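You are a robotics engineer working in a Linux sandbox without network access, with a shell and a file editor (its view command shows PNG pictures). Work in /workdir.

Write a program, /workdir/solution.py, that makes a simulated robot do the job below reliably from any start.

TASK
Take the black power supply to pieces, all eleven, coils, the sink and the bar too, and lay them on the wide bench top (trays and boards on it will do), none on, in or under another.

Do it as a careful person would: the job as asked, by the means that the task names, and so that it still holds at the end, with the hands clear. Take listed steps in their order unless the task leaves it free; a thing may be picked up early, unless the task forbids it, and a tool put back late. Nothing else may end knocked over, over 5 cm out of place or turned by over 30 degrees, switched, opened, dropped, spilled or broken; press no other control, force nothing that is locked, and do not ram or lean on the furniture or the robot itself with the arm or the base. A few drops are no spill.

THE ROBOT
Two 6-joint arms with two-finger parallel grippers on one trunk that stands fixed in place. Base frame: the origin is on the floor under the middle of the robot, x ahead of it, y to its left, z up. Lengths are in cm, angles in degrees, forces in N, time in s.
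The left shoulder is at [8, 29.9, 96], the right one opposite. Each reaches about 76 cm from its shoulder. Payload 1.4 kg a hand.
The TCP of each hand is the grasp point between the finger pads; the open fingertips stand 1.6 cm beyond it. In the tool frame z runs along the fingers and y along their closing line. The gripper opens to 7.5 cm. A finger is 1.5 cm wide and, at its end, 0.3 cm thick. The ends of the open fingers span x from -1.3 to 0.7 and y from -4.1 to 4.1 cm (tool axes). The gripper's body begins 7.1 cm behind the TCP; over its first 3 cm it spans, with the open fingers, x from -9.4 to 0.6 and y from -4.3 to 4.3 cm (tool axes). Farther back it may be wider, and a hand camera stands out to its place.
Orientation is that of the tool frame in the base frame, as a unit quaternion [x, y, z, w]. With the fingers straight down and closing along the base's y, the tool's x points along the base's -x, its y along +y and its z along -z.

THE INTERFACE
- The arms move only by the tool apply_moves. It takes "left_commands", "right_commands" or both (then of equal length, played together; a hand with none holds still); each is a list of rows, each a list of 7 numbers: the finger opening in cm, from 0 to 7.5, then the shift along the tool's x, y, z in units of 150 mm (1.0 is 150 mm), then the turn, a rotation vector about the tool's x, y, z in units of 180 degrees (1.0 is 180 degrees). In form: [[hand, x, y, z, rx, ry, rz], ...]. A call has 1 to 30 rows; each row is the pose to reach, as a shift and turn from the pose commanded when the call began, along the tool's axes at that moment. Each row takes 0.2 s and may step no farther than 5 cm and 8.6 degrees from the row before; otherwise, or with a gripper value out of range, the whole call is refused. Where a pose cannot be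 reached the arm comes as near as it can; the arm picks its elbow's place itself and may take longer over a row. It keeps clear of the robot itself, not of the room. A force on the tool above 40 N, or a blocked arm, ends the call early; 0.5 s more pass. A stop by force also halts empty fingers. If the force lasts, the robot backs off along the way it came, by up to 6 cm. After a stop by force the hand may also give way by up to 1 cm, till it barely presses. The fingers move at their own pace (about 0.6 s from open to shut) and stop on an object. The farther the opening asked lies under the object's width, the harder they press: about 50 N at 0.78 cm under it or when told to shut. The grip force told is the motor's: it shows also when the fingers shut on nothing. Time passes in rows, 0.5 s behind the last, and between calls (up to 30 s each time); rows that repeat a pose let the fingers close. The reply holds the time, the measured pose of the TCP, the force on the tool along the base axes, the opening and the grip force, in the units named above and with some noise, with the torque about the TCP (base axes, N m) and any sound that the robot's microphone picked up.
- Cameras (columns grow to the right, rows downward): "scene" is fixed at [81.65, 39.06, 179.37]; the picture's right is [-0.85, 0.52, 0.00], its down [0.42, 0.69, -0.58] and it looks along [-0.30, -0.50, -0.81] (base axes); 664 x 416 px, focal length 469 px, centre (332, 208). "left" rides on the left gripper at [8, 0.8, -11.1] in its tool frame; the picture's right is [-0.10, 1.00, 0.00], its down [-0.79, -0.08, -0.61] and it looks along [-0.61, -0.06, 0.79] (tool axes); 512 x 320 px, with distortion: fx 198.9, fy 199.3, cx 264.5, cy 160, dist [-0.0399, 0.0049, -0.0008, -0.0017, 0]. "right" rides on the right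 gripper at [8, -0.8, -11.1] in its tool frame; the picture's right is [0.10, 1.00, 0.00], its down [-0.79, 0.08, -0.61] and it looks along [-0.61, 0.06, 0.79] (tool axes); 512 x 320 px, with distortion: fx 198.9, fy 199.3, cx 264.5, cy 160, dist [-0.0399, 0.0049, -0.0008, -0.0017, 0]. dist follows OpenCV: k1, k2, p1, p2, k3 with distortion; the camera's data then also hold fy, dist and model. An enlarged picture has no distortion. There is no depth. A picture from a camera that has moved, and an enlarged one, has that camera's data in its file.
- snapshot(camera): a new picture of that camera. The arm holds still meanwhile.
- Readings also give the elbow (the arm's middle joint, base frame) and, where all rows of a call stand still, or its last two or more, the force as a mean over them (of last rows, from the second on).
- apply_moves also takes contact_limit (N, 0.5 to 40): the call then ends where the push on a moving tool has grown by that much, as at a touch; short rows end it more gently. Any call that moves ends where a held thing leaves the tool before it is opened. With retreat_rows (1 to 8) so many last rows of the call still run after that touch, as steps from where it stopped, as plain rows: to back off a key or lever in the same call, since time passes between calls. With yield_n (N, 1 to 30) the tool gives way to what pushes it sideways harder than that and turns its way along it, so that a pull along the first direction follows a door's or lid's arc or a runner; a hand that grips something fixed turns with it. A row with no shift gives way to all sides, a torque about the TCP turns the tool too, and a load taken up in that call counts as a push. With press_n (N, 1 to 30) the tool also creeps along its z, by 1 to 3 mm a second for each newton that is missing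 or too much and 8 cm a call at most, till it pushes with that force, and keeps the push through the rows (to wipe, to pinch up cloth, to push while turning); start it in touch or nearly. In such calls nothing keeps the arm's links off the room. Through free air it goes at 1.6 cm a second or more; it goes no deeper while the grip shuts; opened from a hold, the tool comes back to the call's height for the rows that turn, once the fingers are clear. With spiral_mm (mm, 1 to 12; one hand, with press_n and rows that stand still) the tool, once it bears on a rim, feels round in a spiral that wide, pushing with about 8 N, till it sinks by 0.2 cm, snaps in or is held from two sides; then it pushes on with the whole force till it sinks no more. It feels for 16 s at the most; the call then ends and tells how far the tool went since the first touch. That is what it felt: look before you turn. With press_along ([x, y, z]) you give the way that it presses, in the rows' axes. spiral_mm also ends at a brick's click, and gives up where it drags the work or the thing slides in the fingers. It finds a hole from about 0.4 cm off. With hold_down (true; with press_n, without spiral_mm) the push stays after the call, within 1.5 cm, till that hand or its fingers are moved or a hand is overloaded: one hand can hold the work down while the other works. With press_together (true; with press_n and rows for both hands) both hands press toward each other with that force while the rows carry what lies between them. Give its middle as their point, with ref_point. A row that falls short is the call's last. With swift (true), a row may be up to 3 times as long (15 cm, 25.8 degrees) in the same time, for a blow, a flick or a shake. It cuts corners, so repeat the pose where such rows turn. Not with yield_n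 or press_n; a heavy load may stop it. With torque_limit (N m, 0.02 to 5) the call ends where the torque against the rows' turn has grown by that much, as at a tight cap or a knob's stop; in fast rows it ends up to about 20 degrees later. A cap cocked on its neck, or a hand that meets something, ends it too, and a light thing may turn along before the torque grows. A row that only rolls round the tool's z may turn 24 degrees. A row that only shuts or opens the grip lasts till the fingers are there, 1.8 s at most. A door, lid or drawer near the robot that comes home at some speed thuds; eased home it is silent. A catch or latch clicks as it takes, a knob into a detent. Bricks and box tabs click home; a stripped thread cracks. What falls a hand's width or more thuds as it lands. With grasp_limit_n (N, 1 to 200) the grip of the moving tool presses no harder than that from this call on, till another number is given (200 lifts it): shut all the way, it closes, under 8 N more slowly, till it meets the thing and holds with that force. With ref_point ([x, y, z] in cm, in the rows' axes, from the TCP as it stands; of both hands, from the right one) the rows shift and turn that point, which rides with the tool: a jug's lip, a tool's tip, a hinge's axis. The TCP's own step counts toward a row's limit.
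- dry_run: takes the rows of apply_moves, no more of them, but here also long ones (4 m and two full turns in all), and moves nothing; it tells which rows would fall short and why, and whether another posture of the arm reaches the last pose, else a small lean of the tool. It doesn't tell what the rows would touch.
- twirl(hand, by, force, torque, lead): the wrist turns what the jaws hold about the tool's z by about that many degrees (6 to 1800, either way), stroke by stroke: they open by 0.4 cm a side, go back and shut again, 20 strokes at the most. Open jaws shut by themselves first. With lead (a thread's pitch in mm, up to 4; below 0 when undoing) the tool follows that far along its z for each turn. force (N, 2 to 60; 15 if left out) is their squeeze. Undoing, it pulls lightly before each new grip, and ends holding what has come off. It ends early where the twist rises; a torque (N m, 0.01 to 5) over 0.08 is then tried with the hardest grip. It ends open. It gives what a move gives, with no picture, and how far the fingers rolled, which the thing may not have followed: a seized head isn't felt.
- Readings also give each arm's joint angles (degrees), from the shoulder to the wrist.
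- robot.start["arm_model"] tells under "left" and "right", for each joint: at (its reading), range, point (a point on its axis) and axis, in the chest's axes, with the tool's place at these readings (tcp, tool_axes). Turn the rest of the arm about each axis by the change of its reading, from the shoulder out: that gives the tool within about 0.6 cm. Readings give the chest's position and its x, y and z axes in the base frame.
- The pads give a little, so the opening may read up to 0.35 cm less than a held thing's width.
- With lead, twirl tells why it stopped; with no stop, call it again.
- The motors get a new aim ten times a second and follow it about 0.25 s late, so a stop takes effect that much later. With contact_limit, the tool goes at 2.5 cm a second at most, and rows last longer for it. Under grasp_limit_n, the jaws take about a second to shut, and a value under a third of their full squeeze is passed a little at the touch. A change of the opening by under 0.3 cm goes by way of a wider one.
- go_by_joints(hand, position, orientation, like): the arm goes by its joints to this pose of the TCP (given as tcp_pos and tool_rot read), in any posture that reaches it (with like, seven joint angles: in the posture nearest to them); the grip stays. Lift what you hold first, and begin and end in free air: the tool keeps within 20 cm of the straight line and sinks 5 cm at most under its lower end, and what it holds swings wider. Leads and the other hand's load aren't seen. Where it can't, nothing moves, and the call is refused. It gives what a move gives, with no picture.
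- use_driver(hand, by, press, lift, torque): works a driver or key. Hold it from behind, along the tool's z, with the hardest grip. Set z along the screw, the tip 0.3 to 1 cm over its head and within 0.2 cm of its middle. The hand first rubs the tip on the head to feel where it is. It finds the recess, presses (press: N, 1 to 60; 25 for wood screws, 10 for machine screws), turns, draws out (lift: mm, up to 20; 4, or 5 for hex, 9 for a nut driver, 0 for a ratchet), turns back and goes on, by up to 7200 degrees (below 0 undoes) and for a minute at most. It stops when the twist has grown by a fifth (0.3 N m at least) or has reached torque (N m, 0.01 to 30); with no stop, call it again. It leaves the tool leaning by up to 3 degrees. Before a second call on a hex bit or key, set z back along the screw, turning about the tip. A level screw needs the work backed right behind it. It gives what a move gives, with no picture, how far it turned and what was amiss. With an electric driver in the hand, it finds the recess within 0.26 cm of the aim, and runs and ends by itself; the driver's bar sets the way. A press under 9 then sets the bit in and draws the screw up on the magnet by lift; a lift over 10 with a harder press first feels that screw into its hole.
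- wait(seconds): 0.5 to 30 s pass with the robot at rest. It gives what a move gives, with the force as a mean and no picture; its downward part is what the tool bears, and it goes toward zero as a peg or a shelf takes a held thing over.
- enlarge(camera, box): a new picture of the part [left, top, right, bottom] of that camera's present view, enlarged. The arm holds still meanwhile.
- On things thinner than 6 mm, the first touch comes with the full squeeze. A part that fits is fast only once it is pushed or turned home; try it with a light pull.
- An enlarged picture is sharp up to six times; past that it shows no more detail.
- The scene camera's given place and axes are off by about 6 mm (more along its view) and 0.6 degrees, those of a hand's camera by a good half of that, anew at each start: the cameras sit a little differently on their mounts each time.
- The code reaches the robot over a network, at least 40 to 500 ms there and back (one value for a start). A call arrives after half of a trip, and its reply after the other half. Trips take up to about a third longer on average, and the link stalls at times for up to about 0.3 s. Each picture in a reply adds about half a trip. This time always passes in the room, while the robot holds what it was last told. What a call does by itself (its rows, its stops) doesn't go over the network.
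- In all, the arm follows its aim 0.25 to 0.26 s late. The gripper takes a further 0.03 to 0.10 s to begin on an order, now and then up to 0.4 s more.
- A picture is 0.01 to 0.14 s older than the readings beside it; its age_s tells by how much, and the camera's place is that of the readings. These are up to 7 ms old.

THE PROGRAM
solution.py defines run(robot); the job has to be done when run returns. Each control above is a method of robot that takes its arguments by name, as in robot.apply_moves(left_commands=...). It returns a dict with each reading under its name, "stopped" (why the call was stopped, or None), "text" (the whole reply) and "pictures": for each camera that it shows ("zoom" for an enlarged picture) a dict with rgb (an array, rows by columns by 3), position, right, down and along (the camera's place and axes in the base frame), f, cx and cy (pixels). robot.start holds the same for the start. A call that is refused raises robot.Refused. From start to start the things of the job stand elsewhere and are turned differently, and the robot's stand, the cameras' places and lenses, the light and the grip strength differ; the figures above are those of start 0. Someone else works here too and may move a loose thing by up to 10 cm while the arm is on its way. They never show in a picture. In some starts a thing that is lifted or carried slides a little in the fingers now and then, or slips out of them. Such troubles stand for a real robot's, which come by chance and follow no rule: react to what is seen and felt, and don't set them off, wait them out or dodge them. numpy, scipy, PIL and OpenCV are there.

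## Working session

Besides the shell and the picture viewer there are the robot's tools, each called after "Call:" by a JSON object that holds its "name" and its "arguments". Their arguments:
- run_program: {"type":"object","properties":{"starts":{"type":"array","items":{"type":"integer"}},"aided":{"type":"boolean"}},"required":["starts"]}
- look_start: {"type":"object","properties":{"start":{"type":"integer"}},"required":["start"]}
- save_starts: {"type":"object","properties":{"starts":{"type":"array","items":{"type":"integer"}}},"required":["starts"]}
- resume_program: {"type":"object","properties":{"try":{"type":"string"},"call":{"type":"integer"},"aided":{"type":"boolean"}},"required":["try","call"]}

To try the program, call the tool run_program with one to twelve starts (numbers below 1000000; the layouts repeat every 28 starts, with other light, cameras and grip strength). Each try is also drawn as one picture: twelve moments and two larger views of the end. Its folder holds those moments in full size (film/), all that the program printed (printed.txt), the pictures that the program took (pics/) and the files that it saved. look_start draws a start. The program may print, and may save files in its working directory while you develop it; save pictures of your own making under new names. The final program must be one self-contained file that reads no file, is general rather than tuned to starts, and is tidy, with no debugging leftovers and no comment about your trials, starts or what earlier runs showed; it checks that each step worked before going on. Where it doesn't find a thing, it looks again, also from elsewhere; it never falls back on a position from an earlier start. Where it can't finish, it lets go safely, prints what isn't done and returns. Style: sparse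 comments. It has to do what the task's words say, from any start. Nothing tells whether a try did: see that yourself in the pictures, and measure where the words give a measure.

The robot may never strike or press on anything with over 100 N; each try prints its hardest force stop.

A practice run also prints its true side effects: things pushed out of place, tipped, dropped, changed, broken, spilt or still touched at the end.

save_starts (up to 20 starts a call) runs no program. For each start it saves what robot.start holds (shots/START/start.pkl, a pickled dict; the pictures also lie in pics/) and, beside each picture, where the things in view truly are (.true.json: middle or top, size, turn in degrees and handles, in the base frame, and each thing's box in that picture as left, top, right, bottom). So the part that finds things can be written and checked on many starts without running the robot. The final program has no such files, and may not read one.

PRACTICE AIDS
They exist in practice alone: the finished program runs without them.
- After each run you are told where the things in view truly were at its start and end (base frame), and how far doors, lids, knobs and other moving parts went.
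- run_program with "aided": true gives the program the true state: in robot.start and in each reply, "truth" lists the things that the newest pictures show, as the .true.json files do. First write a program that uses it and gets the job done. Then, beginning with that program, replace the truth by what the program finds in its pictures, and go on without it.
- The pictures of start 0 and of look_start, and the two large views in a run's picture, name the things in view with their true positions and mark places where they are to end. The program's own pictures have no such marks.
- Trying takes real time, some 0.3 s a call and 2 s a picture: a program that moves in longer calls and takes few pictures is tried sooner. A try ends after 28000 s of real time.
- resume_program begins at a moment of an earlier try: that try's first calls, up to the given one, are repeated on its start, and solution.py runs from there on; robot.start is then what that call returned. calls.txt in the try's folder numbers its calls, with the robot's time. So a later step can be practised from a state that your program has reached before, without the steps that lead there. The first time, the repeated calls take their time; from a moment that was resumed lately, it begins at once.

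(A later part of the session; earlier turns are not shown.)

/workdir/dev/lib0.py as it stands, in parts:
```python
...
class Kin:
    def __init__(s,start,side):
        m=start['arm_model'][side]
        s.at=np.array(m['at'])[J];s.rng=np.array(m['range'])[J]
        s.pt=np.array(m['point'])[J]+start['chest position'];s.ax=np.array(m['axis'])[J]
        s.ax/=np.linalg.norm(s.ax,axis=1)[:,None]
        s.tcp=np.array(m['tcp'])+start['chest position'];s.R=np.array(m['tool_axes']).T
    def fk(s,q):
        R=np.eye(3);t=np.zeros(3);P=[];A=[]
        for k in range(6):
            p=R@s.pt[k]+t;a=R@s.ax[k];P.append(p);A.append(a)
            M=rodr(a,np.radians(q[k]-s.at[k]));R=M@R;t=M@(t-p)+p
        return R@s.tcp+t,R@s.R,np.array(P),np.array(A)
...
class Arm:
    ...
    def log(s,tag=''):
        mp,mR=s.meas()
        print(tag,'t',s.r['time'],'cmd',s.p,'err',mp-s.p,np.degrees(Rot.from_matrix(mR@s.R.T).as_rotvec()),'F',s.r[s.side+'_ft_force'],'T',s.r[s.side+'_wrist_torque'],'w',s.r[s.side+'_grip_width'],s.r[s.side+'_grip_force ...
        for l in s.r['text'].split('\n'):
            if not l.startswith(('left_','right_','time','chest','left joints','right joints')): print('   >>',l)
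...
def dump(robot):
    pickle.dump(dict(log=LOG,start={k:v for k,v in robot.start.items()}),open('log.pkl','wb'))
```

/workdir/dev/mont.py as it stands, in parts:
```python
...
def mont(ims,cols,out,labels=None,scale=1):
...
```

```bash
cd /workdir; cat > dev/vis0.py <<'E'
import numpy as np, cv2
from scipy.spatial.transform import Rotation as Rot
from scipy.ndimage import map_coordinates
def Rz(a): return Rot.from_euler('z',a,degrees=True).as_matrix()
class Cam:
    # x_cam = R (x - c)
    def __init__(s,pic,R=None,c=None):
        s.pic=pic;s.f=pic['f'];s.pp=np.array([pic['cx'],pic['cy']])-0.5
        if R is None:
            U,_,V=np.linalg.svd(np.array([pic['right'],pic['down'],pic['along']]));R=U@V;c=np.array(pic['position'],float)
        s.R=R;s.c=c
    def proj(s,X):
        v=(np.asarray(X)-s.c)@s.R.T
        return s.f*v[...,:2]/np.maximum(v[...,2:],0.5)+s.pp
    def ray(s,u):
        u=np.asarray(u,float);d=np.concatenate([(u-s.pp)/s.f,np.ones(u.shape[:-1]+(1,))],-1)
        return d@s.R
    def hit(s,u,z):
        d=s.ray(u);return s.c+d*((z-s.c[2])/d[...,2:])
    def into(s,R,t):
        return Cam(s.pic,s.R@R,R.T@(s.c-t))
    def rect(s,z,x0,y0,nx,ny,res,img=None):
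        X,Y=np.meshgrid(x0+res*np.arange(nx),y0+res*np.arange(ny))
        u=s.proj(np.dstack([X,Y,np.full_like(X,z)])).astype(np.float32)
        img=s.pic['rgb'] if img is None else img
        ok=(u[...,0]>=0)&(u[...,1]>=0)&(u[...,0]<=img.shape[1]-1)&(u[...,1]<=img.shape[0]-1)
        return cv2.remap(img,u[...,0],u[...,1],cv2.INTER_LINEAR),ok
def loop(x0,x1,y0,y1,z):
    P=[(x0,y0,z),(x1,y0,z),(x1,y1,z),(x0,y1,z)]
    return [(np.array(P[i],float),np.array(P[(i+1)%4],float)) for i in range(4)]
def samples(edges,step):
    P=[];T=[];I=[]
    for k,(a,b) in enumerate(edges):
        L=np.linalg.norm(b-a);n=max(2,int(L/step))
        for t in (np.arange(n)+.5)/n: P.append(a+(b-a)*t);T.append((b-a)/L);I.append(k)
    return np.array(P),np.array(T),np.array(I)
def edge_search(cam,g,P,T,pol,rad,thr=0.04):
    u=cam.proj(P);d=cam.proj(P+0.05*T)-u;d/=np.linalg.norm(d,axis=1)[:,None]+1e-9
    n=np.c_[-d[:,1],d[:,0]]
    s=np.arange(-rad-1,rad+1.01,0.5)
    prof=0
    for k in (-1,0,1):
        q=u[:,None]+s[None,:,None]*n[:,None]+k*d[:,None]
        prof=prof+map_coordinates(g,[q[...,1],q[...,0]],order=1,mode='nearest')/3
    gr=(prof[:,2:]-prof[:,:-2]);s=s[1:-1]
    gr=np.where(pol[:,None]==0,np.abs(gr),gr*pol[:,None])
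    j=np.clip(np.argmax(gr*np.exp(-.3*(s/rad)**2),1),1,len(s)-2);i=np.arange(len(P))
    a,b,c=gr[i,j-1],gr[i,j],gr[i,j+1]
    off=s[j]+0.5*np.clip(.5*(a-c)/np.minimum(a-2*b+c,-1e-6),-1,1)
    h,w=g.shape
    ok=(b>thr)&(u[:,0]>2)&(u[:,1]>2)&(u[:,0]<w-3)&(u[:,1]<h-3)
    return u+off[:,None]*n,n,ok,b
def fit6(cam,g,P,T,pol,rads=(12,6,3,2,2),prior=(2,5)):
    c0,R0=cam.c.copy(),cam.R.copy();cam=Cam(cam.pic,R0,c0)
    for rad in rads:
        q,n,ok,b=edge_search(cam,g,P,T,pol,rad)
        for it in range(5):
            v=(P-cam.c)@cam.R.T
            r=((cam.proj(P)-q)*n).sum(1)
            a=np.c_[n*cam.f/v[:,2:],-(n*v[:,:2]).sum(1)*cam.f/v[:,2]**2]@cam.R
            Jm=np.c_[-a,np.cross(a,P-cam.c)]
            sc=max(0.35,rad/4);w=ok/(1+(r/sc)**2)**2/sc**2/4
            e=np.r_[cam.c-c0,Rot.from_matrix(cam.R.T@R0).as_rotvec()]
            W=1/np.repeat([prior[0],np.radians(prior[1])],3)**2
            H=Jm.T@(Jm*w[:,None])+np.diag(W)
            d=-np.linalg.solve(H,Jm.T@(w*r)+W*e)
            cam=Cam(cam.pic,cam.R@Rot.from_rotvec(d[3:]).as_matrix().T,cam.c+d[:3])
    r=((cam.proj(P)-q)*n).sum(1)
    return cam,ok&(np.abs(r)<0.8),r,H,q
def gray(pic):
    return cv2.GaussianBlur(np.sqrt(pic['rgb'].astype(np.float32).mean(2)/255),(0,0),0.6)
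HZ=8.4
RATING=(-6.7,-2.08,-5.5,-1.28);SCRAP=(2.16,6.22,3.29,4.74)
def hood_edges():
    E=loop(-7.5,7.5,-7,7,HZ)+loop(*RATING,HZ)+loop(*SCRAP,HZ)
    P,T,I=samples(E,0.25)
    return P,T,np.where(I<4,1,-1),I
def hood_template(res):
    n=int(round(7.0/res));x=np.arange(-n,n+1)*res;X,Y=np.meshgrid(x,x)
    t=np.zeros(X.shape,np.float32)
    for (a,b,c,d),v in ((RATING,.8),(SCRAP,1)): t[(X>a)&(X<b)&(Y>c)&(Y<d)]=v
    return t[2:-2],n
def hood_coarse(cam,g,rng=4):
    res=0.15;t,n=hood_template(res);m=int(rng/res);best=None
    for a in (-8,-4,0,4,8):
        c=cam.into(Rz(a),np.zeros(3))
        im,ok=c.rect(HZ,-(n+m)*res,-(n+m-2)*res,2*(n+m)+1,2*(n+m-2)+1,res,g)
        im[~ok]=np.percentile(im[ok],25)
        s=cv2.matchTemplate(im,t,cv2.TM_CCOEFF_NORMED);_,v,_,l=cv2.minMaxLoc(s)
        if best is None or v>best[0]: best=(v,c.into(np.eye(3),np.r_[(np.array(l)-m)*res,0]))
    return best
E
cat > dev/cal1.py <<'E'
import sys;sys.path.insert(0,'dev')
from vis0 import *;from mont import *
import pickle
np.set_printoptions(precision=2,suppress=True,linewidth=200)
for run in sys.argv[1:]:
    D=pickle.load(open(run+'/log.pkl','rb'));h=[t for t in D['start']['truth'] if t['name']=='black supply hood'][0]
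    Rh=Rz(h['yaw']);th=np.r_[h['centre'][:2],76]
    P,T,pol,I=hood_edges();ims=[];out=[]
    for e in D['log']:
        if e['tag']!='z': continue
        c0=Cam(e['pic']).into(Rh,th);g=gray(e['pic'])
        v,c1=hood_coarse(c0,g)
        c,ok,r,H,q=fit6(c1,g,P,T,pol)
        im=e['pic']['rgb'][...,::-1].copy()
        for u,o in zip(c.proj(P),ok): cv2.circle(im,tuple(np.round(u).astype(int)),1,(0,255,0) if o else (0,0,255),-1)
        ims.append(im)
        sd=np.sqrt(np.diag(np.linalg.inv(H)))
        if run==sys.argv[1]: print(e['side'],round(v,2),ok.sum(),round(r[ok].std(),2),Rh@(c.c-c0.c),Rh@np.degrees(Rot.from_matrix(c.R.T@c0.R).as_rotvec()),sd[:3],np.degrees(sd[3:]))
        out.append(dict(side=e['side'],R=c.R,c=c.c,R0=c0.R,c0=c0.c,H=H,n=ok.sum(),r=e['r'],Rh=Rh,th=th,cmd=e['cmd']))
    pickle.dump((out,D['start']['arm_model']),open(run+'/cams.pkl','wb'))
    if run==sys.argv[1]: mont(ims[:12],4,'viz/a.png')
E
python3 dev/cal1.py runs/006_start1 runs/006_start7 runs/006_start27
```

```text
left 0.7 178 0.11 [-0.55 -0.42 -0.88] [ 0.31 -4.31 -2.99] [0.08 0.06 0.04] [0.21 0.22 0.15]
left 0.86 274 0.12 [-0.29 -0.68 -0.97] [ 0.09 -6.43 -3.38] [0.04 0.07 0.06] [0.19 0.12 0.07]
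left 0.88 260 0.15 [-1.56 -0.5  -0.73] [ 1.05 -5.75 -3.08] [0.09 0.09 0.05] [0.29 0.24 0.11]
left 0.72 220 0.12 [-0.23 -1.03 -0.83] [-0.69 -6.52 -2.85] [0.07 0.06 0.1 ] [0.17 0.17 0.1 ]
left 0.65 224 0.11 [-0.34 -1.07 -0.85] [-0.48 -6.11 -2.32] [0.07 0.06 0.06] [0.17 0.17 0.1 ]
left 0.72 237 0.14 [-0.52 -1.   -0.61] [-0.26 -4.39 -2.63] [0.1  0.08 0.07] [0.18 0.21 0.1 ]
left 0.88 232 0.14 [-1.21 -0.79 -0.76] [-0.29 -4.12 -3.43] [0.08 0.08 0.1 ] [0.2  0.19 0.11]
left 0.6 180 0.27 [ 0.51 -1.06 -0.65] [-0.92 -5.97 -3.44] [0.06 0.09 0.08] [0.25 0.14 0.15]
left 0.82 201 0.13 [-0.57 -1.25 -1.05] [-1.01 -4.23 -2.94] [0.08 0.07 0.1 ] [0.18 0.16 0.13]
left 0.88 291 0.15 [-1.01 -0.25 -1.38] [ 0.48 -6.02 -3.3 ] [0.1  0.07 0.07] [0.16 0.21 0.08]
left 0.7 216 0.19 [-0.26 -1.26 -0.79] [-1.53 -5.7  -3.36] [0.06 0.08 0.08] [0.24 0.18 0.1 ]
left 0.9 219 0.15 [-0.57 -0.53 -0.81] [ 0.08 -3.69 -3.01] [0.05 0.04 0.05] [0.16 0.17 0.11]
left 0.78 220 0.11 [-0.37 -0.97 -0.87] [-0.21 -6.16 -3.26] [0.08 0.08 0.09] [0.19 0.19 0.1 ]
left 0.53 204 0.1 [-0.31 -0.86 -0.86] [ 0.08 -6.38 -2.55] [0.09 0.07 0.06] [0.17 0.19 0.11]
left 0.86 279 0.13 [-1.3  -0.53 -1.08] [-0.28 -4.76 -3.75] [0.11 0.07 0.06] [0.16 0.21 0.09]
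left 0.45 140 0.09 [-0.48 -1.27 -1.12] [-1.62 -4.48 -3.37] [0.12 0.09 0.08] [0.25 0.3  0.17]
left 0.85 279 0.13 [-0.8  -0.69 -1.14] [-0.1  -5.49 -3.4 ] [0.11 0.07 0.05] [0.15 0.2  0.09]
left 0.88 220 0.15 [-0.95 -0.65 -0.58] [ 0.2  -3.47 -2.96] [0.06 0.04 0.07] [0.18 0.16 0.11]
left 0.44 213 0.17 [-0.2  -1.37 -0.3 ] [-0.73 -5.98 -3.15] [0.05 0.07 0.06] [0.23 0.18 0.12]
left 0.36 106 0.2 [ 0.98 -0.87 -0.57] [-2.16 -3.94 -3.92] [0.13 0.16 0.14] [0.3  0.37 0.22]
left 0.79 196 0.12 [-0.24 -0.54 -0.72] [ 1.28 -6.57 -2.61] [0.05 0.05 0.12] [0.17 0.17 0.13]
left 0.7 170 0.22 [ 1.32 -0.52 -1.05] [-1.87 -4.77 -3.91] [0.06 0.11 0.11] [0.22 0.16 0.13]
left 0.88 288 0.13 [-1.4  -0.72 -0.47] [ 0.07 -4.43 -3.06] [0.09 0.09 0.1 ] [0.22 0.21 0.1 ]
left 0.85 275 0.1 [-1.87 -0.81 -0.6 ] [-0.1  -5.35 -3.7 ] [0.12 0.1  0.08] [0.21 0.24 0.09]
right 0.83 163 0.25 [ 0.12 -1.2   0.15] [-4.    0.51  2.22] [0.2  0.19 0.17] [0.23 0.21 0.29]
right 0.89 251 0.19 [-0.28 -0.61  0.01] [-4.41  1.17  2.98] [0.09 0.06 0.05] [0.17 0.21 0.1 ]
right 0.88 230 0.2 [ 0.13 -1.23  0.17] [-4.49 -0.43  2.22] [0.11 0.08 0.09] [0.19 0.21 0.11]
right 0.89 247 0.2 [-0.42 -0.51 -0.03] [-4.39  0.96  2.93] [0.08 0.05 0.04] [0.17 0.22 0.11]
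right 0.86 227 0.2 [-0.2  -0.79  0.09] [-4.33  1.38  2.82] [0.1  0.08 0.09] [0.19 0.2  0.13]
right 0.87 203 0.24 [ 0.08 -1.    0.38] [-4.17  0.12  2.55] [0.16 0.15 0.13] [0.27 0.29 0.24]
right 0.89 245 0.19 [-0.68 -0.68 -0.21] [-4.58  0.87  2.91] [0.09 0.05 0.04] [0.17 0.23 0.1 ]
right 0.83 252 0.23 [ 0.26 -0.89  0.55] [-4.19  0.11  2.42] [0.1  0.12 0.09] [0.28 0.22 0.12]
right 0.84 241 0.28 [ 0.35 -0.65  0.42] [-3.31  1.12  3.56] [0.09 0.12 0.1 ] [0.27 0.21 0.14]
right 0.83 256 0.24 [ 1.08 -0.9   0.58] [-2.85 -0.15  2.82] [0.09 0.13 0.11] [0.24 0.19 0.13]
right 0.86 211 0.23 [ 0.39 -1.08  0.5 ] [-4.21 -0.18  2.43] [0.07 0.09 0.1 ] [0.22 0.19 0.16]
right 0.84 228 0.21 [ 0.82 -0.93  0.61] [-3.09 -0.44  2.96] [0.1  0.1  0.13] [0.24 0.22 0.14]
right 0.89 252 0.21 [ 0.2  -1.08  0.34] [-3.79 -0.36  2.56] [0.1  0.11 0.1 ] [0.25 0.24 0.12]
right 0.84 208 0.21 [-0.37 -0.36 -0.38] [-4.75  1.49  2.94] [0.07 0.06 0.05] [0.16 0.19 0.12]
right 0.86 233 0.2 [-0.35  0.08 -0.47] [-4.2   1.23  3.43] [0.09 0.06 0.05] [0.17 0.22 0.09]
right 0.87 216 0.23 [-0.09 -0.99  0.2 ] [-4.74  0.35  2.24] [0.09 0.07 0.08] [0.22 0.22 0.14]
right 0.85 209 0.23 [-0.17 -0.91  0.21] [-4.68  0.29  2.59] [0.08 0.06 0.07] [0.21 0.23 0.13]
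right 0.83 250 0.22 [ 0.56 -0.55  0.8 ] [-3.8  -0.12  2.97] [0.07 0.11 0.05] [0.27 0.18 0.12]
right 0.86 248 0.22 [-0.26 -0.57  0.12] [-4.1   0.92  2.89] [0.1 0.1 0.1] [0.23 0.23 0.14]
right 0.8 235 0.24 [ 0.06 -0.86  0.34] [-4.09  0.5   2.2 ] [0.05 0.08 0.05] [0.22 0.16 0.13]
right 0.84 202 0.25 [-0.04 -0.42  0.36] [-3.58  1.32  3.25] [0.1  0.09 0.12] [0.22 0.22 0.15]
right 0.85 211 0.23 [-0.16 -0.79  0.03] [-4.64  0.82  2.15] [0.07 0.06 0.07] [0.21 0.21 0.14]
right 0.85 200 0.22 [ 0.13 -1.    0.44] [-4.26  0.65  2.48] [0.17 0.17 0.16] [0.26 0.28 0.26]
right 0.89 256 0.24 [ 0.51 -0.95  0.62] [-3.69 -0.31  2.8 ] [0.1  0.15 0.11] [0.29 0.26 0.13]
```

View /workdir/viz/a.png

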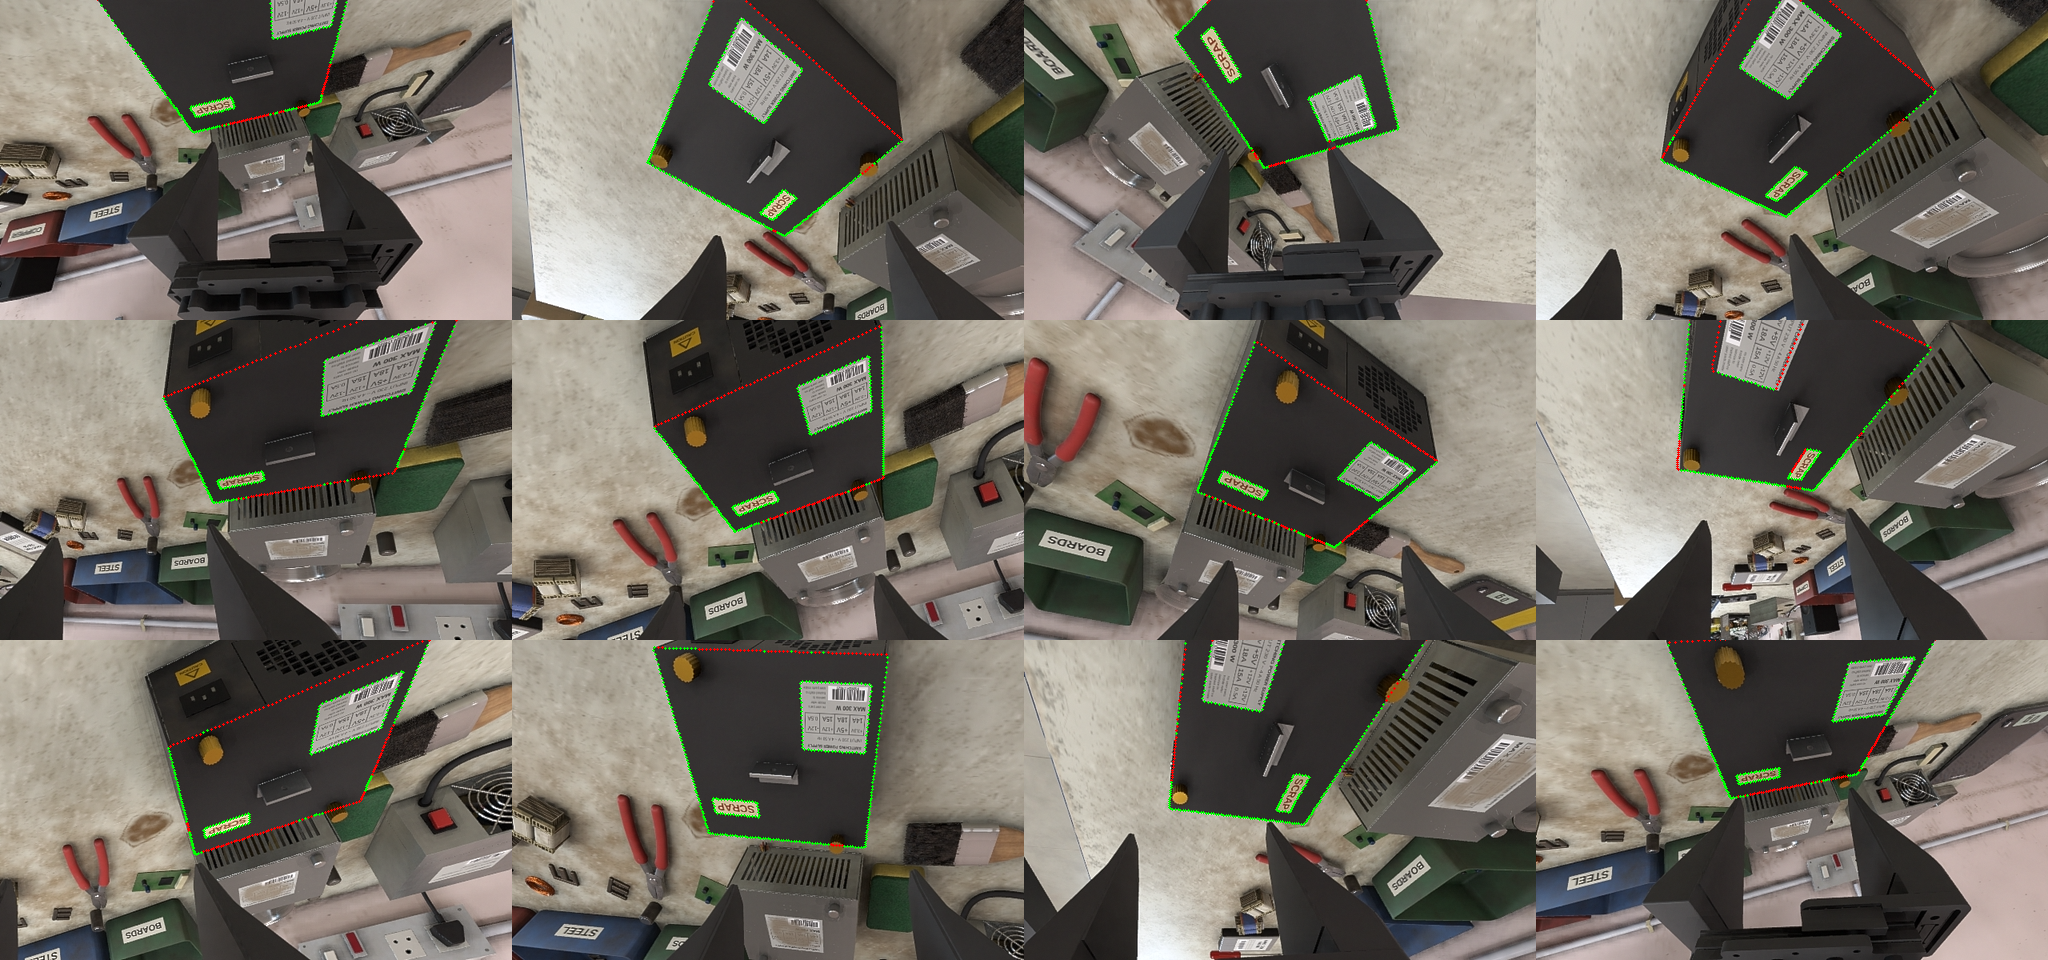

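```bash
cd /workdir; cat > dev/cal2.py <<'E'
import sys;sys.path.insert(0,'dev')
from vis0 import *;from kin import *
from scipy.optimize import least_squares
import pickle
def tool(r,side): return np.array(r[side+'_tcp_pos']),Rot.from_quat(r[side+'_tool_rot']).as_matrix()
for run in sys.argv[1:]:
    out,model=pickle.load(open(run+'/cams.pkl','rb'))
    for side in('left','right'):
        K=Kin({'arm_model':model,'chest position':[0,0,96]},side)
        O=[o for o in out if o['side']==side and o['n']>160]
        dat=[]
        for o in O:
            q=np.array(o['r'][side+'_joint angles'])[J];p,R,P,A=K.fk(q)
            Rh,th=o['Rh'],o['th']
            dat.append(dict(q=q,p=p,R=R,P=P,A=A,c0=Rh@o['c0']+th,R0=o['R0']@Rh.T,c=Rh@o['c']+th,Rc=o['R']@Rh.T,L=np.linalg.cholesky(np.linalg.inv(np.linalg.inv(o['H'])+np.diag([.03**2]*3+[.001**2]*3))).T@np.kron(np.eye(2),Rh.T)))
        def res(x,use,raw=False):
            x=x*use;rs=[]
            for d in dat:
                lev=[np.cross(d['A'][k],d['p']-d['P'][k])[2] for k in range(6)]
                com=[d['P'][2],d['P'][3],d['P'][5]+d['R'][:,2]*3]
                tq=np.array([sum(m*np.cross(d['A'][k],c-d['P'][k])[2] for m,c,j in zip((1.5,1.2,1.0),com,(1,2,5)) if j>=k) for k in range(6)])
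                dq=x[:6]+x[18:24]*(d['q']-K.at)/57+x[24:30]*tq/np.array([50,50,50,5,5,5])
                p,R,_,_=K.fk(d['q']+dq)
                M=R@Rot.from_rotvec(np.radians(x[9:12])).as_matrix()@d['R'].T
                c=p+M@(d['c0']-d['p'])+R@x[6:9]
                B=Rot.from_rotvec(np.radians(x[15:18])).as_matrix()
                c=B@(c-K.pt[0])+K.pt[0]+x[12:15];M=B@M
                e=np.r_[c-d['c'],Rot.from_matrix(M@d['R0'].T@d['Rc']).as_rotvec()]
                rs.append(np.r_[e[:3],np.degrees(e[3:])] if raw else d['L']@e)
            return np.array(rs) if raw else np.r_[np.concatenate(rs),x/3]
        for name,idx in (('dq',range(6)),('mount',range(6,12)),('base+mount',range(6,18)),('dq+mount',range(12)),('dq+mount+base',range(18)),('+scale',range(24)),('+grav',list(range(18))+list(range(24,30)))):
            use=np.zeros(30);use[list(idx)]=1
            s=least_squares(res,np.zeros(30),args=(use,),loss='soft_l1',max_nfev=12)
            print(run[-7:],side,name,round(s.cost/len(dat),1),np.sqrt((res(s.x,use,1)**2).mean(0)),(s.x*use)[list(idx)] if len(idx)>=12 else '')
E
python3 dev/cal2.py runs/006_start1 runs/006_start7 runs/006_start27
```

```text
Still running in the background as job /tmp/bash_jobs.1000/6cda9c746b8b (pid 1602).
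```

```bash
cat /tmp/bash_jobs.1000/6cda9c746b8b/stdout; top -bn1 | head -12
```

```text
top - 17:08:04 up 41 min,  0 users,  load average: 1.01, 0.97, 0.60
Tasks: 74 total, 2 running, 72 sleep, 0 d-sleep, 0 stopped, 0 zombie
%Cpu(s): 50.0 us,  0.0 sy,  0.0 ni, 47.6 id,  2.4 wa,  0.0 hi,  0.0 si,  0.0 st 
MiB Mem :   3987.3 total,   3771.2 free,    287.6 used,    103.5 buff/cache     
MiB Swap:      0.0 total,      0.0 free,      0.0 used.   3699.7 avail Mem 

  PID USER      PR  NI    VIRT    RES    SHR S  %CPU  %MEM     TIME+ COMMAND
 1605 agent     20   0  497512  99428  52452 R  97.6   2.4   9:37.13 python3.13
  411 root      20   0       0      0      0 I   4.9   0.0   0:11.21 kdamond.0
    1 root      10 -10   67392  13008   9980 S   0.0   0.3   0:15.61 process_a+
    2 root      20   0       0      0      0 S   0.0   0.0   0:00.00 kthreadd
    3 root      20   0       0      0      0 S   0.0   0.0   0:00.00 pool_work+
```

```bash
kill -- -$(cat /tmp/bash_jobs.1000/6cda9c746b8b/pid); cd /workdir; cat > dev/cal2.py <<'E'
import sys;sys.path.insert(0,'dev')
from vis0 import *;from kin import *
from scipy.optimize import least_squares
import pickle
def fkn(K,Q):
    n=len(Q);R=np.tile(np.eye(3),(n,1,1));t=np.zeros((n,3));P=[];A=[]
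    for k in range(6):
        a=K.ax[k];S=np.array([[0,-a[2],a[1]],[a[2],0,-a[0]],[-a[1],a[0],0]]);th=np.radians(Q[:,k]-K.at[k])[:,None,None]
        M=np.eye(3)+np.sin(th)*S+(1-np.cos(th))*(S@S)
        P.append(R@K.pt[k]+t);A.append(R@a)
        t=t+np.einsum('nij,nj->ni',R,K.pt[k]-M@K.pt[k]);R=R@M
    return R@K.tcp+t,R@K.R,np.array(P),np.array(A)
mv=lambda M,v:np.einsum('nij,nj->ni',M,v)
Tr=lambda M:M.transpose(0,2,1)
for run in sys.argv[1:]:
    out,model=pickle.load(open(run+'/cams.pkl','rb'))
    for side in('left','right'):
        K=Kin({'arm_model':model,'chest position':[0,0,96]},side)
        O=[o for o in out if o['side']==side and o['n']>160];Rh,th=O[0]['Rh'],O[0]['th']
        Q=np.array([o['r'][side+'_joint angles'] for o in O])[:,J];p0,Rt0,P,A=fkn(K,Q)
        c0=np.array([Rh@o['c0']+th for o in O]);R0=np.array([o['R0']@Rh.T for o in O]);cm=np.array([Rh@o['c']+th for o in O]);Rm=np.array([o['R']@Rh.T for o in O])
        L=np.array([np.linalg.cholesky(np.linalg.inv(np.linalg.inv(o['H'])+np.diag([.03**2]*3+[.001**2]*3))).T@np.kron(np.eye(2),Rh.T) for o in O])
        com=[P[2],P[3],P[5]+Rt0[:,:,2]*3]
        tq=np.array([sum(m*np.cross(A[k],c-P[k])[:,2] for m,c,j in zip((1.5,1.2,1.0),com,(1,2,5)) if j>=k) for k in range(6)]).T/np.array([50,50,50,5,5,5])
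        def res(y,idx,raw=False):
            x=np.zeros(36);x[idx]=y
            dq=x[:6]+x[18:24]*(Q-Q.mean(0))/57+x[24:30]*tq+x[30:36]*np.tanh(tq*8)
            p,R,_,_=fkn(K,Q+dq)
            M=R@Rot.from_rotvec(np.radians(x[9:12])).as_matrix()@Tr(Rt0)
            c=p+mv(M,c0-p0)+R@x[6:9]
            B=Rot.from_rotvec(np.radians(x[15:18])).as_matrix()
            c=(c-K.pt[0])@B.T+K.pt[0]+x[12:15];M=B@M
            e=np.c_[c-cm,Rot.from_matrix(M@Tr(R0)@Rm).as_rotvec()]
            return np.c_[e[:,:3],np.degrees(e[:,3:])] if raw else np.r_[mv(L,e).ravel(),y/3]
        r=lambda a,b:list(range(a,b))
        for name,idx in (('dq',r(0,6)),('mount',r(6,12)),('base+mount',r(6,18)),('dq+mount',r(0,12)),('dq+mount+base',r(0,18)),('+scale',r(0,12)+r(18,24)),('+grav',r(0,12)+r(25,30)),('+play',r(0,12)+r(31,36))):
            s=least_squares(res,np.zeros(len(idx)),args=(idx,),loss='soft_l1',max_nfev=15)
            print(run[-7:],side,name,round(s.cost/len(O),1),np.sqrt((res(s.x,idx,1)**2).mean(0)),s.x if len(idx)>=12 and name!='base+mount' else '',flush=True)
E
timeout 200 python3 dev/cal2.py runs/006_start1 runs/006_start7 runs/006_start27
```

```text
_start1 left dq 20.8 [0.47 0.35 0.32 0.62 0.96 0.36] 
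_start1 left mount 70.7 [0.96 0.72 0.56 1.77 3.14 0.47] 
_start1 left base+mount 23.6 [0.47 0.3  0.42 0.79 0.47 0.31] 
_start1 left dq+mount 17.3 [0.36 0.45 0.22 0.45 0.75 0.3 ] [ 2.25 -1.57  1.06 -3.4   1.56 -0.84  0.31  0.23  0.68 -0.62 -0.81  0.83]
_start1 left dq+mount+base 5.5 [0.33 0.15 0.23 0.47 0.34 0.32] [-0.28  0.26 -0.74 -3.87  1.23 -2.12 -0.12  0.12  0.51  0.12 -0.26  2.11 -2.26 -0.93 -0.21  0.29 -0.55  0.28]
_start1 left +scale 12.7 [0.34 0.4  0.18 0.53 0.58 0.42] [ 2.23 -3.05  2.51 -3.78  1.46 -0.94  0.12  0.12  1.1  -0.72 -0.88  0.94  0.88  1.24 -0.55 -0.82 -1.06  0.19]
_start1 left +grav 13.1 [0.33 0.41 0.21 0.56 0.62 0.34] [ 2.21 -4.82  1.35 -4.01  1.6  -0.89  0.11  0.12  0.86 -0.69 -0.64  0.89 -0.94 -1.29  0.51 -0.75  0.  ]
_start1 left +play 15.6 [0.33 0.41 0.22 0.58 0.58 0.39] [ 2.25 -1.15  1.11 -4.36  1.49 -0.89  0.05  0.08  0.72 -0.61 -1.25  0.88  1.15 -1.12 -0.53 -0.6   0.  ]
_start1 right dq 11.9 [0.25 0.37 0.12 0.2  0.23 0.19] 
_start1 right mount 37.0 [0.24 0.31 0.26 1.53 1.56 0.34] 
_start1 right base+mount 13.6 [0.2  0.22 0.27 0.39 0.49 0.23] 
_start1 right dq+mount 7.3 [0.21 0.23 0.12 0.34 0.25 0.22] [ 0.1   1.39 -1.74  2.81  1.88 -1.67  0.27  0.   -0.39  0.17  0.38 -1.67]
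_start1 right dq+mount+base 3.2 [0.09 0.07 0.07 0.16 0.11 0.15] [ 0.69  0.77 -1.16  3.54  1.81 -1.11  0.37 -0.01 -0.57  0.5  -0.01 -1.1   1.32 -0.37 -0.43  0.18 -0.1   0.69]
_start1 right +scale 5.3 [0.14 0.25 0.13 0.32 0.21 0.2 ] [ 0.12  2.25 -3.21  3.82  1.87 -1.66  0.3  -0.04 -0.4   0.11  0.08 -1.65 -0.97 -0.69 -0.03 -0.41 -0.37 -0.08]
_start1 right +grav 6.0 [0.16 0.24 0.11 0.3  0.22 0.21] [ 0.13  2.8  -3.42  3.56  1.85 -1.65  0.29 -0.06 -0.32  0.14  0.08 -1.64  0.37 -0.45 -0.16 -0.22  0.  ]
_start1 right +play 7.0 [0.22 0.22 0.1  0.36 0.27 0.21] [ 0.05  0.63 -0.93  1.58  1.86 -1.69  0.28  0.02 -0.23  0.18  0.3  -1.69 -0.63  0.93 -1.51 -0.14  0.  ]
_start7 left dq 8.9 [0.29 0.22 0.14 0.32 0.18 0.2 ] 
_start7 left mount 11.9 [0.33 0.29 0.18 0.59 0.44 0.23] 
_start7 left base+mount 5.3 [0.21 0.16 0.14 0.31 0.21 0.21] 
_start7 left dq+mount 4.9 [0.19 0.16 0.13 0.34 0.22 0.19] [ 0.79  0.03  0.4  -0.73  0.78 -1.72  0.07  0.35 -0.44 -0.12  0.06  1.68]
_start7 left dq+mount+base 4.1 [0.19 0.16 0.13 0.31 0.17 0.19] [ 0.21  0.55  0.25 -0.66  0.55 -1.86  0.06  0.37 -0.46  0.03  0.09  1.81 -0.12 -0.18 -0.05  0.1  -0.59 -0.21]
_start7 left +scale 4.5 [0.19 0.16 0.13 0.34 0.22 0.18] [ 0.78  0.05  0.36 -0.69  0.77 -1.72  0.06  0.33 -0.44 -0.12  0.01  1.69 -0.39 -0.17 -0.33 -0.41 -0.26  0.  ]
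_start7 left +grav 4.8 [0.19 0.17 0.13 0.34 0.22 0.19] [ 0.79 -0.27 -0.64 -0.8   0.75 -1.72  0.06  0.34 -0.45 -0.15  0.12  1.68 -0.12 -1.01  0.09  0.07  0.  ]
_start7 left +play 4.8 [0.19 0.16 0.13 0.34 0.21 0.2 ] [ 0.79  0.02  0.19 -1.15  0.78 -1.72  0.07  0.34 -0.43 -0.12  0.05  1.68 -0.02 -0.19 -0.45 -0.01  0.  ]
_start7 right dq 14.0 [0.27 0.32 0.24 0.24 0.18 0.18] 
_start7 right mount 50.6 [0.55 0.45 0.32 1.67 1.66 0.53] 
_start7 right base+mount 16.6 [0.24 0.21 0.33 0.42 0.3  0.17] 
_start7 right dq+mount 7.4 [0.16 0.2  0.11 0.21 0.14 0.17] [-1.16  1.23 -1.26  3.8  -0.17 -0.87 -0.55  0.09  0.53 -0.14  0.37 -0.87]
_start7 right dq+mount+base 3.5 [0.09 0.07 0.04 0.1  0.12 0.14] [-0.04  0.4  -1.26  4.93 -0.51 -0.33 -0.4   0.06  0.31  0.06  0.11 -0.34  1.29 -0.27 -0.73 -0.23 -0.27 -0.04]
_start7 right +scale 5.9 [0.11 0.2  0.11 0.22 0.15 0.16] [-1.15  1.94 -2.46  4.58 -0.16 -0.87 -0.49  0.04  0.51 -0.27  0.12 -0.87 -0.81 -0.52  0.04 -0.29 -0.41  0.01]
_start7 right +grav 6.1 [0.11 0.22 0.11 0.25 0.15 0.16] [-1.15  2.6  -2.74  4.49 -0.2  -0.87 -0.47  0.03  0.72 -0.21  0.12 -0.87  0.34 -0.01 -0.44 -0.18  0.  ]
_start7 right +play 7.3 [0.16 0.19 0.11 0.17 0.17 0.16] [-1.19  0.62 -0.77  0.9  -0.17 -0.88 -0.54  0.09  0.63 -0.13  0.27 -0.89 -0.62  0.77 -3.21 -0.15  0.  ]
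start27 left dq 16.5 [0.31 0.36 0.17 0.26 0.24 0.19] 
start27 left mount 36.3 [0.14 0.21 0.37 1.38 1.47 0.4 ] 
start27 left base+mount 16.6 [0.18 0.13 0.24 0.32 0.59 0.27] 
start27 left dq+mount 8.8 [0.14 0.18 0.15 0.27 0.31 0.19] [ 0.08  0.72 -0.89  1.72  2.16 -0.47  0.51 -0.17 -0.35  0.14  0.19  0.49]
start27 left dq+mount+base 4.1 [0.11 0.07 0.09 0.19 0.19 0.17] [ 0.41  0.75  0.27  1.94  1.58 -0.07  0.4  -0.15 -0.78  0.05 -0.04  0.08  0.95  0.15 -0.65 -0.12 -1.32 -0.41]
start27 left +scale 6.3 [0.13 0.18 0.11 0.27 0.25 0.18] [ 0.02  1.14 -0.87  1.45  2.13 -0.49  0.56 -0.17 -0.6   0.18  0.04  0.5  -0.55 -0.77  0.03 -0.26  0.5  -0.  ]
start27 left +grav 6.2 [0.13 0.17 0.11 0.32 0.22 0.18] [ 0.07  1.37 -3.42  1.54  2.06 -0.49  0.52 -0.15 -0.43  0.07  0.07  0.5   0.27 -2.22 -0.16  0.48  0.  ]
start27 left +play 7.7 [0.13 0.16 0.16 0.27 0.25 0.19] [ 0.12  0.37 -0.36  1.32  2.2  -0.46  0.5  -0.16 -0.43  0.12  0.25  0.47 -0.37  0.36 -0.24  0.17  0.  ]
start27 right dq 9.6 [0.21 0.15 0.12 0.37 0.31 0.3 ] 
start27 right mount 13.7 [0.29 0.35 0.23 0.8  0.58 0.39] 
start27 right base+mount 5.1 [0.15 0.08 0.12 0.16 0.16 0.26] 
start27 right dq+mount 6.4 [0.24 0.13 0.13 0.29 0.37 0.31] [ 0.73  0.33  0.36 -1.07  1.04 -0.36  0.25  0.12 -0.16 -0.07  0.12 -0.37]
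start27 right dq+mount+base 3.3 [0.14 0.07 0.06 0.14 0.15 0.24] [ 0.02  0.88  0.07 -1.19  0.35 -0.47  0.2   0.09 -0.02 -0.21  0.53 -0.48 -0.47  0.08 -0.1  -0.21 -1.17  0.02]
start27 right +scale 5.6 [0.22 0.13 0.12 0.25 0.29 0.29] [ 0.77 -0.24  1.2  -1.58  1.13 -0.35  0.2   0.15 -0.06 -0.03  0.32 -0.36 -0.11 -0.2  -0.6  -0.33  0.01  0.01]
start27 right +grav 5.9 [0.21 0.15 0.12 0.25 0.34 0.3 ] [ 0.78 -0.57  1.68 -1.39  1.08 -0.35  0.21  0.12  0.05 -0.03  0.23 -0.36 -0.2   0.82 -0.31 -0.17  0.  ]
start27 right +play 6.3 [0.24 0.13 0.13 0.28 0.38 0.3 ] [ 0.74  0.19  0.2  -1.02  1.05 -0.36  0.24  0.12 -0.21 -0.09  0.16 -0.36 -0.19 -0.2   0.12  0.06  0.  ]
```

```bash
cd /workdir; cat > dev/tips.py <<'E'
import sys;sys.path.insert(0,'dev')
from vis0 import *;from mont import *
import pickle
np.set_printoptions(precision=2,suppress=True,linewidth=200)
ims=[]
for run in ('006_start1','006_start7','006_start27'):
    D=pickle.load(open(f'runs/{run}/log.pkl','rb'))
    for e in D['log']:
        if e['tag'] in('f7.5',):
            s=e['side'];p=np.array(e['r'][s+'_tcp_pos']);R=Rot.from_quat(e['r'][s+'_tool_rot']).as_matrix()
            c=Cam(e['pic']).into(R,p)
            if run=='006_start1': print(s,c.c,np.round(c.R,4).tolist(),c.f,c.pp)
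            im=cv2.resize(e['pic']['rgb'][...,::-1],None,fx=1.3,fy=1.3)
            for y in(-3.75,3.75):
                for x,z in((0,0),(0,1.6),(-.6,1.6),(.7,1.6)):
                    cv2.circle(im,tuple(np.round(c.proj([x,y,z])*1.3).astype(int)),2,(0,0,255) if x==0 else (0,255,0),-1)
            ims.append(im)
mont(ims,3,'viz/a.png')
# bench map in bench coordinates
ims=[]
import json
for s in (1,26,27,20):
    d=pickle.load(open(f'shots/{s}/start.pkl','rb'));t=json.load(open(f'shots/{s}/pics/000_scene.true.json'))['things'][0]['top']
    c=Cam(d['pictures']['scene'])
    im,ok=c.rect(76,t[0]-30,t[1]-75,280,600,0.25);im=np.ascontiguousarray(im[::-1,:,::-1])
    cv2.rectangle(im,(44,52),(44+152,52+496),(0,0,255),1)
    ims.append(im)
mont(ims,4,'viz/b.png',scale=1.6)
E
python3 dev/tips.py
```

```text
left [  8.11   0.71 -11.07] [[-0.0981, 0.9952, -0.0009], [-0.7871, -0.0781, -0.6118], [-0.6089, -0.0593, 0.791]] 446.2 [236.9 182.2]
right [  8.06  -0.7  -11.04] [[0.0973, 0.9952, 0.0023], [-0.7869, 0.0784, -0.6121], [-0.6094, 0.0578, 0.7908]] 446.2 [236.9 182.2]
```

View /workdir/viz/a.png

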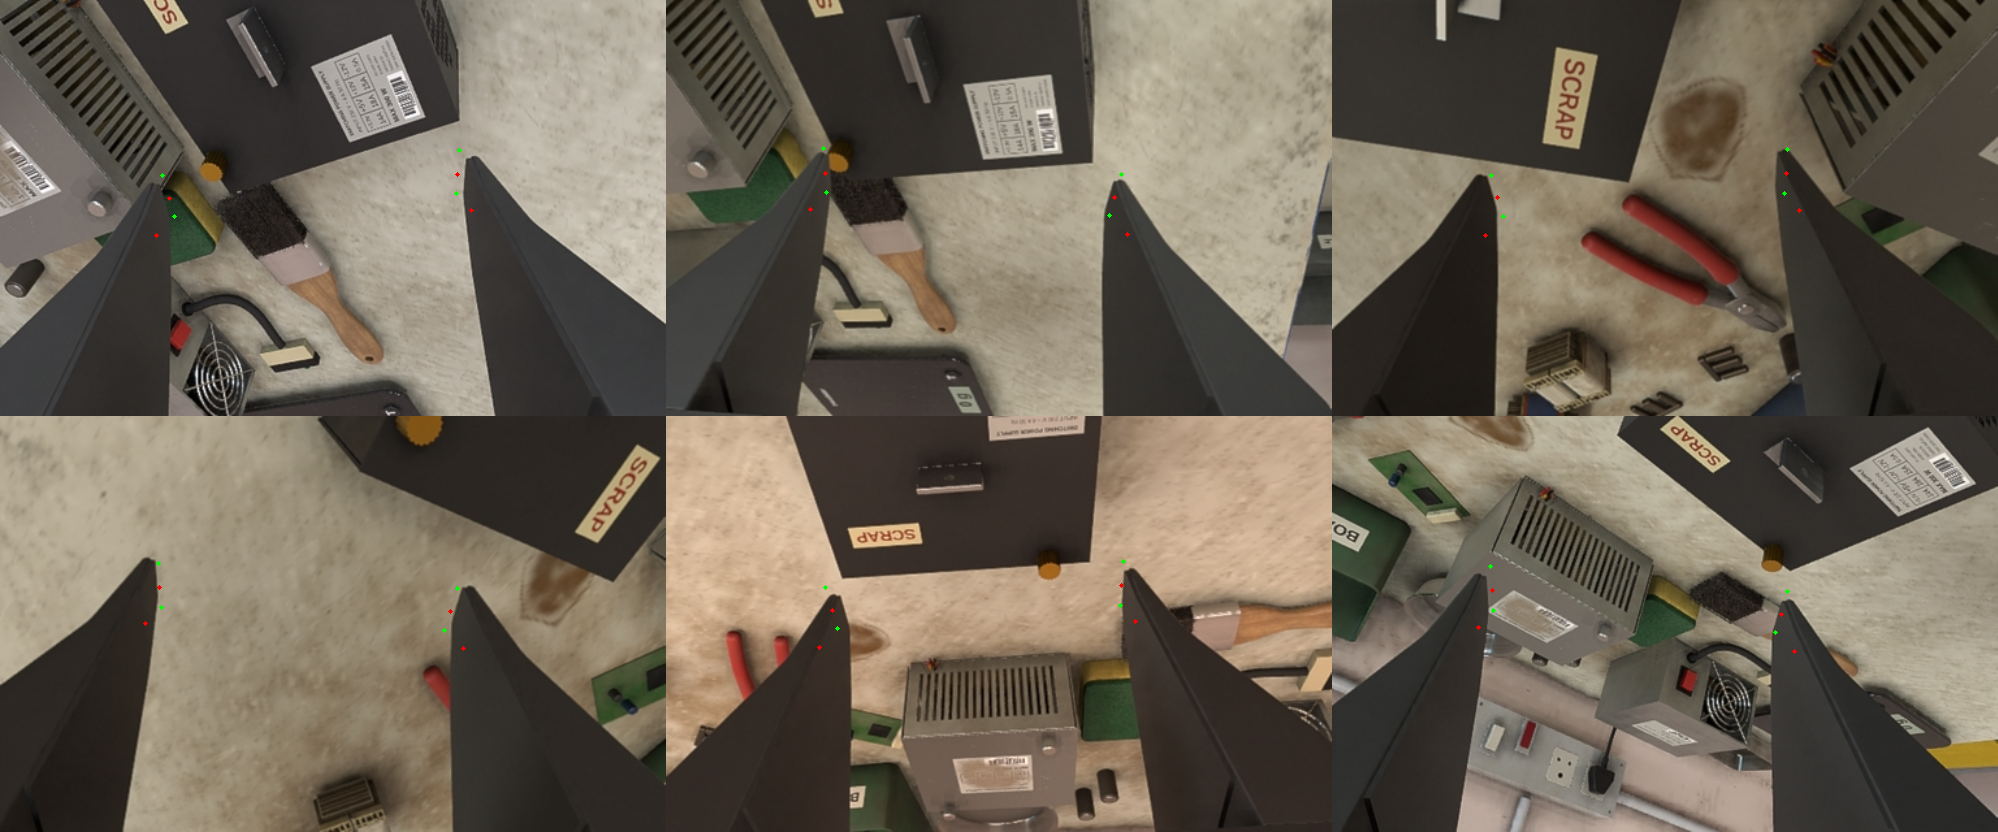

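View /workdir/viz/b.png

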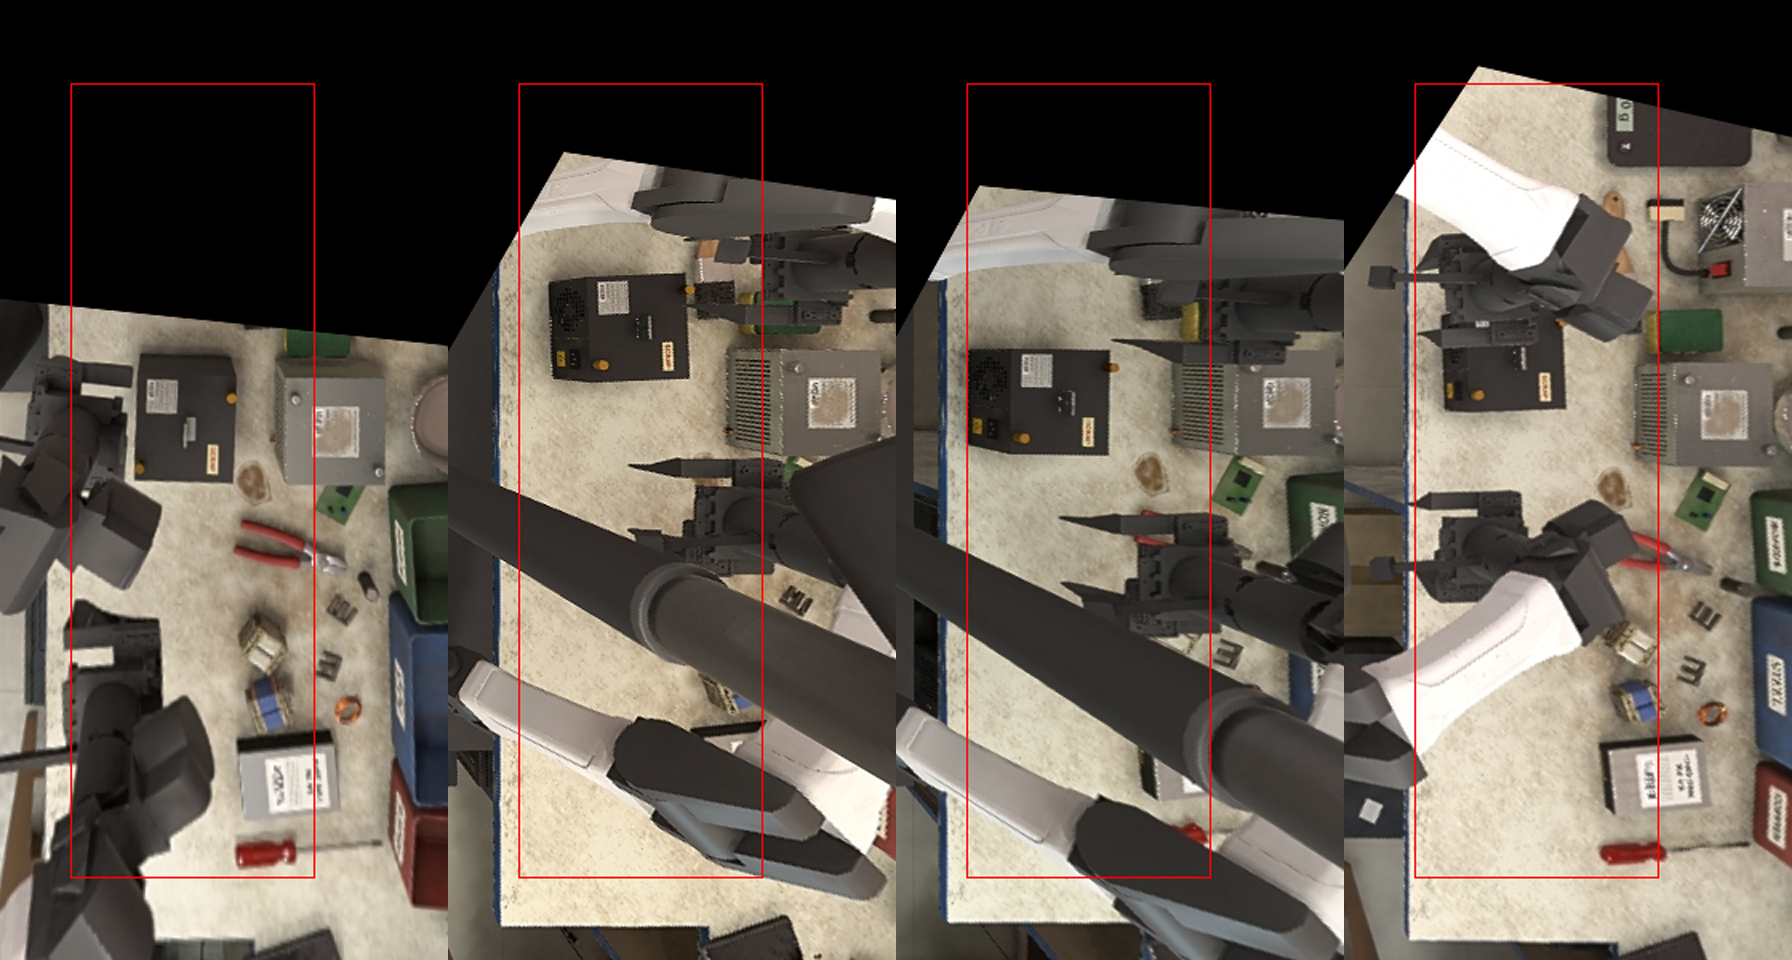

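```bash
cd /workdir; mkdir -p src; python3 - <<'E'
import sys;sys.path.insert(0,'dev')
from kin import *
import json
# closed-form constants and camera mount, averaged over starts
out=[];mt={'left':[],'right':[]}
for s in range(40):
    st=pickle.load(open(f'shots/{s}/start.pkl','rb'))
    for side,sg in(('left',1),('right',-1)):
        K=Kin(st,side);P=K.pt;q=K.at
        up=P[2]-P[1];fo=P[3]-P[2]
        W=P[4]+K.ax[4]*((P[5]-P[4])@K.ax[4])
        out.append([*P[0][:2]*[1,sg],np.linalg.norm((P[1]-P[0])[:2]),P[1][2],np.linalg.norm(up),np.degrees(np.arccos(up[2]/np.linalg.norm(up)))-abs(q[1]),np.linalg.norm(fo),np.degrees(np.arccos(fo[2]/np.linalg.norm(fo)))-q[1]-q[2],np.linalg.norm(W-P[3]),*(K.R.T@(W-K.tcp))])
        p=np.array(st[side+'_tcp_pos']);R=Rot.from_quat(st[side+'_tool_rot']).as_matrix();c=st['pictures'][side]
        mt[side].append(np.r_[R.T@(c['position']-p),(np.array([c['right'],c['down'],c['along']])@R).ravel(),c['f'],c['cx'],c['cy']])
np.set_printoptions(precision=4)
print(np.mean(out,0),np.std(out,0))
for s in mt: print(np.mean(mt[s],0),np.std(mt[s],0))
E
```

```text
[  6.0005  30.       1.9999  95.9993  26.3999   0.0011  25.2235 -13.7613   7.3997  -4.3995  -0.0001 -16.6297] [0.0097 0.0108 0.0029 0.0098 0.003  0.0086 0.0038 0.0107 0.0042 0.0047 0.0044 0.0042]
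[  8.0399   0.7784 -11.099   -0.0972   0.9953  -0.0002  -0.7871  -0.0769  -0.612   -0.6091  -0.0593   0.7909 198.9    264.5    160.    ] [0.0586 0.065  0.0184 0.0011 0.0001 0.0013 0.0006 0.0011 0.0008 0.0008 0.0013 0.0006 0.     0.     0.    ]
[  8.0413  -0.784  -11.0304   0.0973   0.9953   0.0003  -0.787    0.0771  -0.6121  -0.6092   0.0593   0.7908 198.9    264.5    160.    ] [0.0432 0.0371 0.039  0.0012 0.0001 0.0012 0.0006 0.0011 0.0008 0.0009 0.0012 0.0007 0.     0.     0.    ]
```

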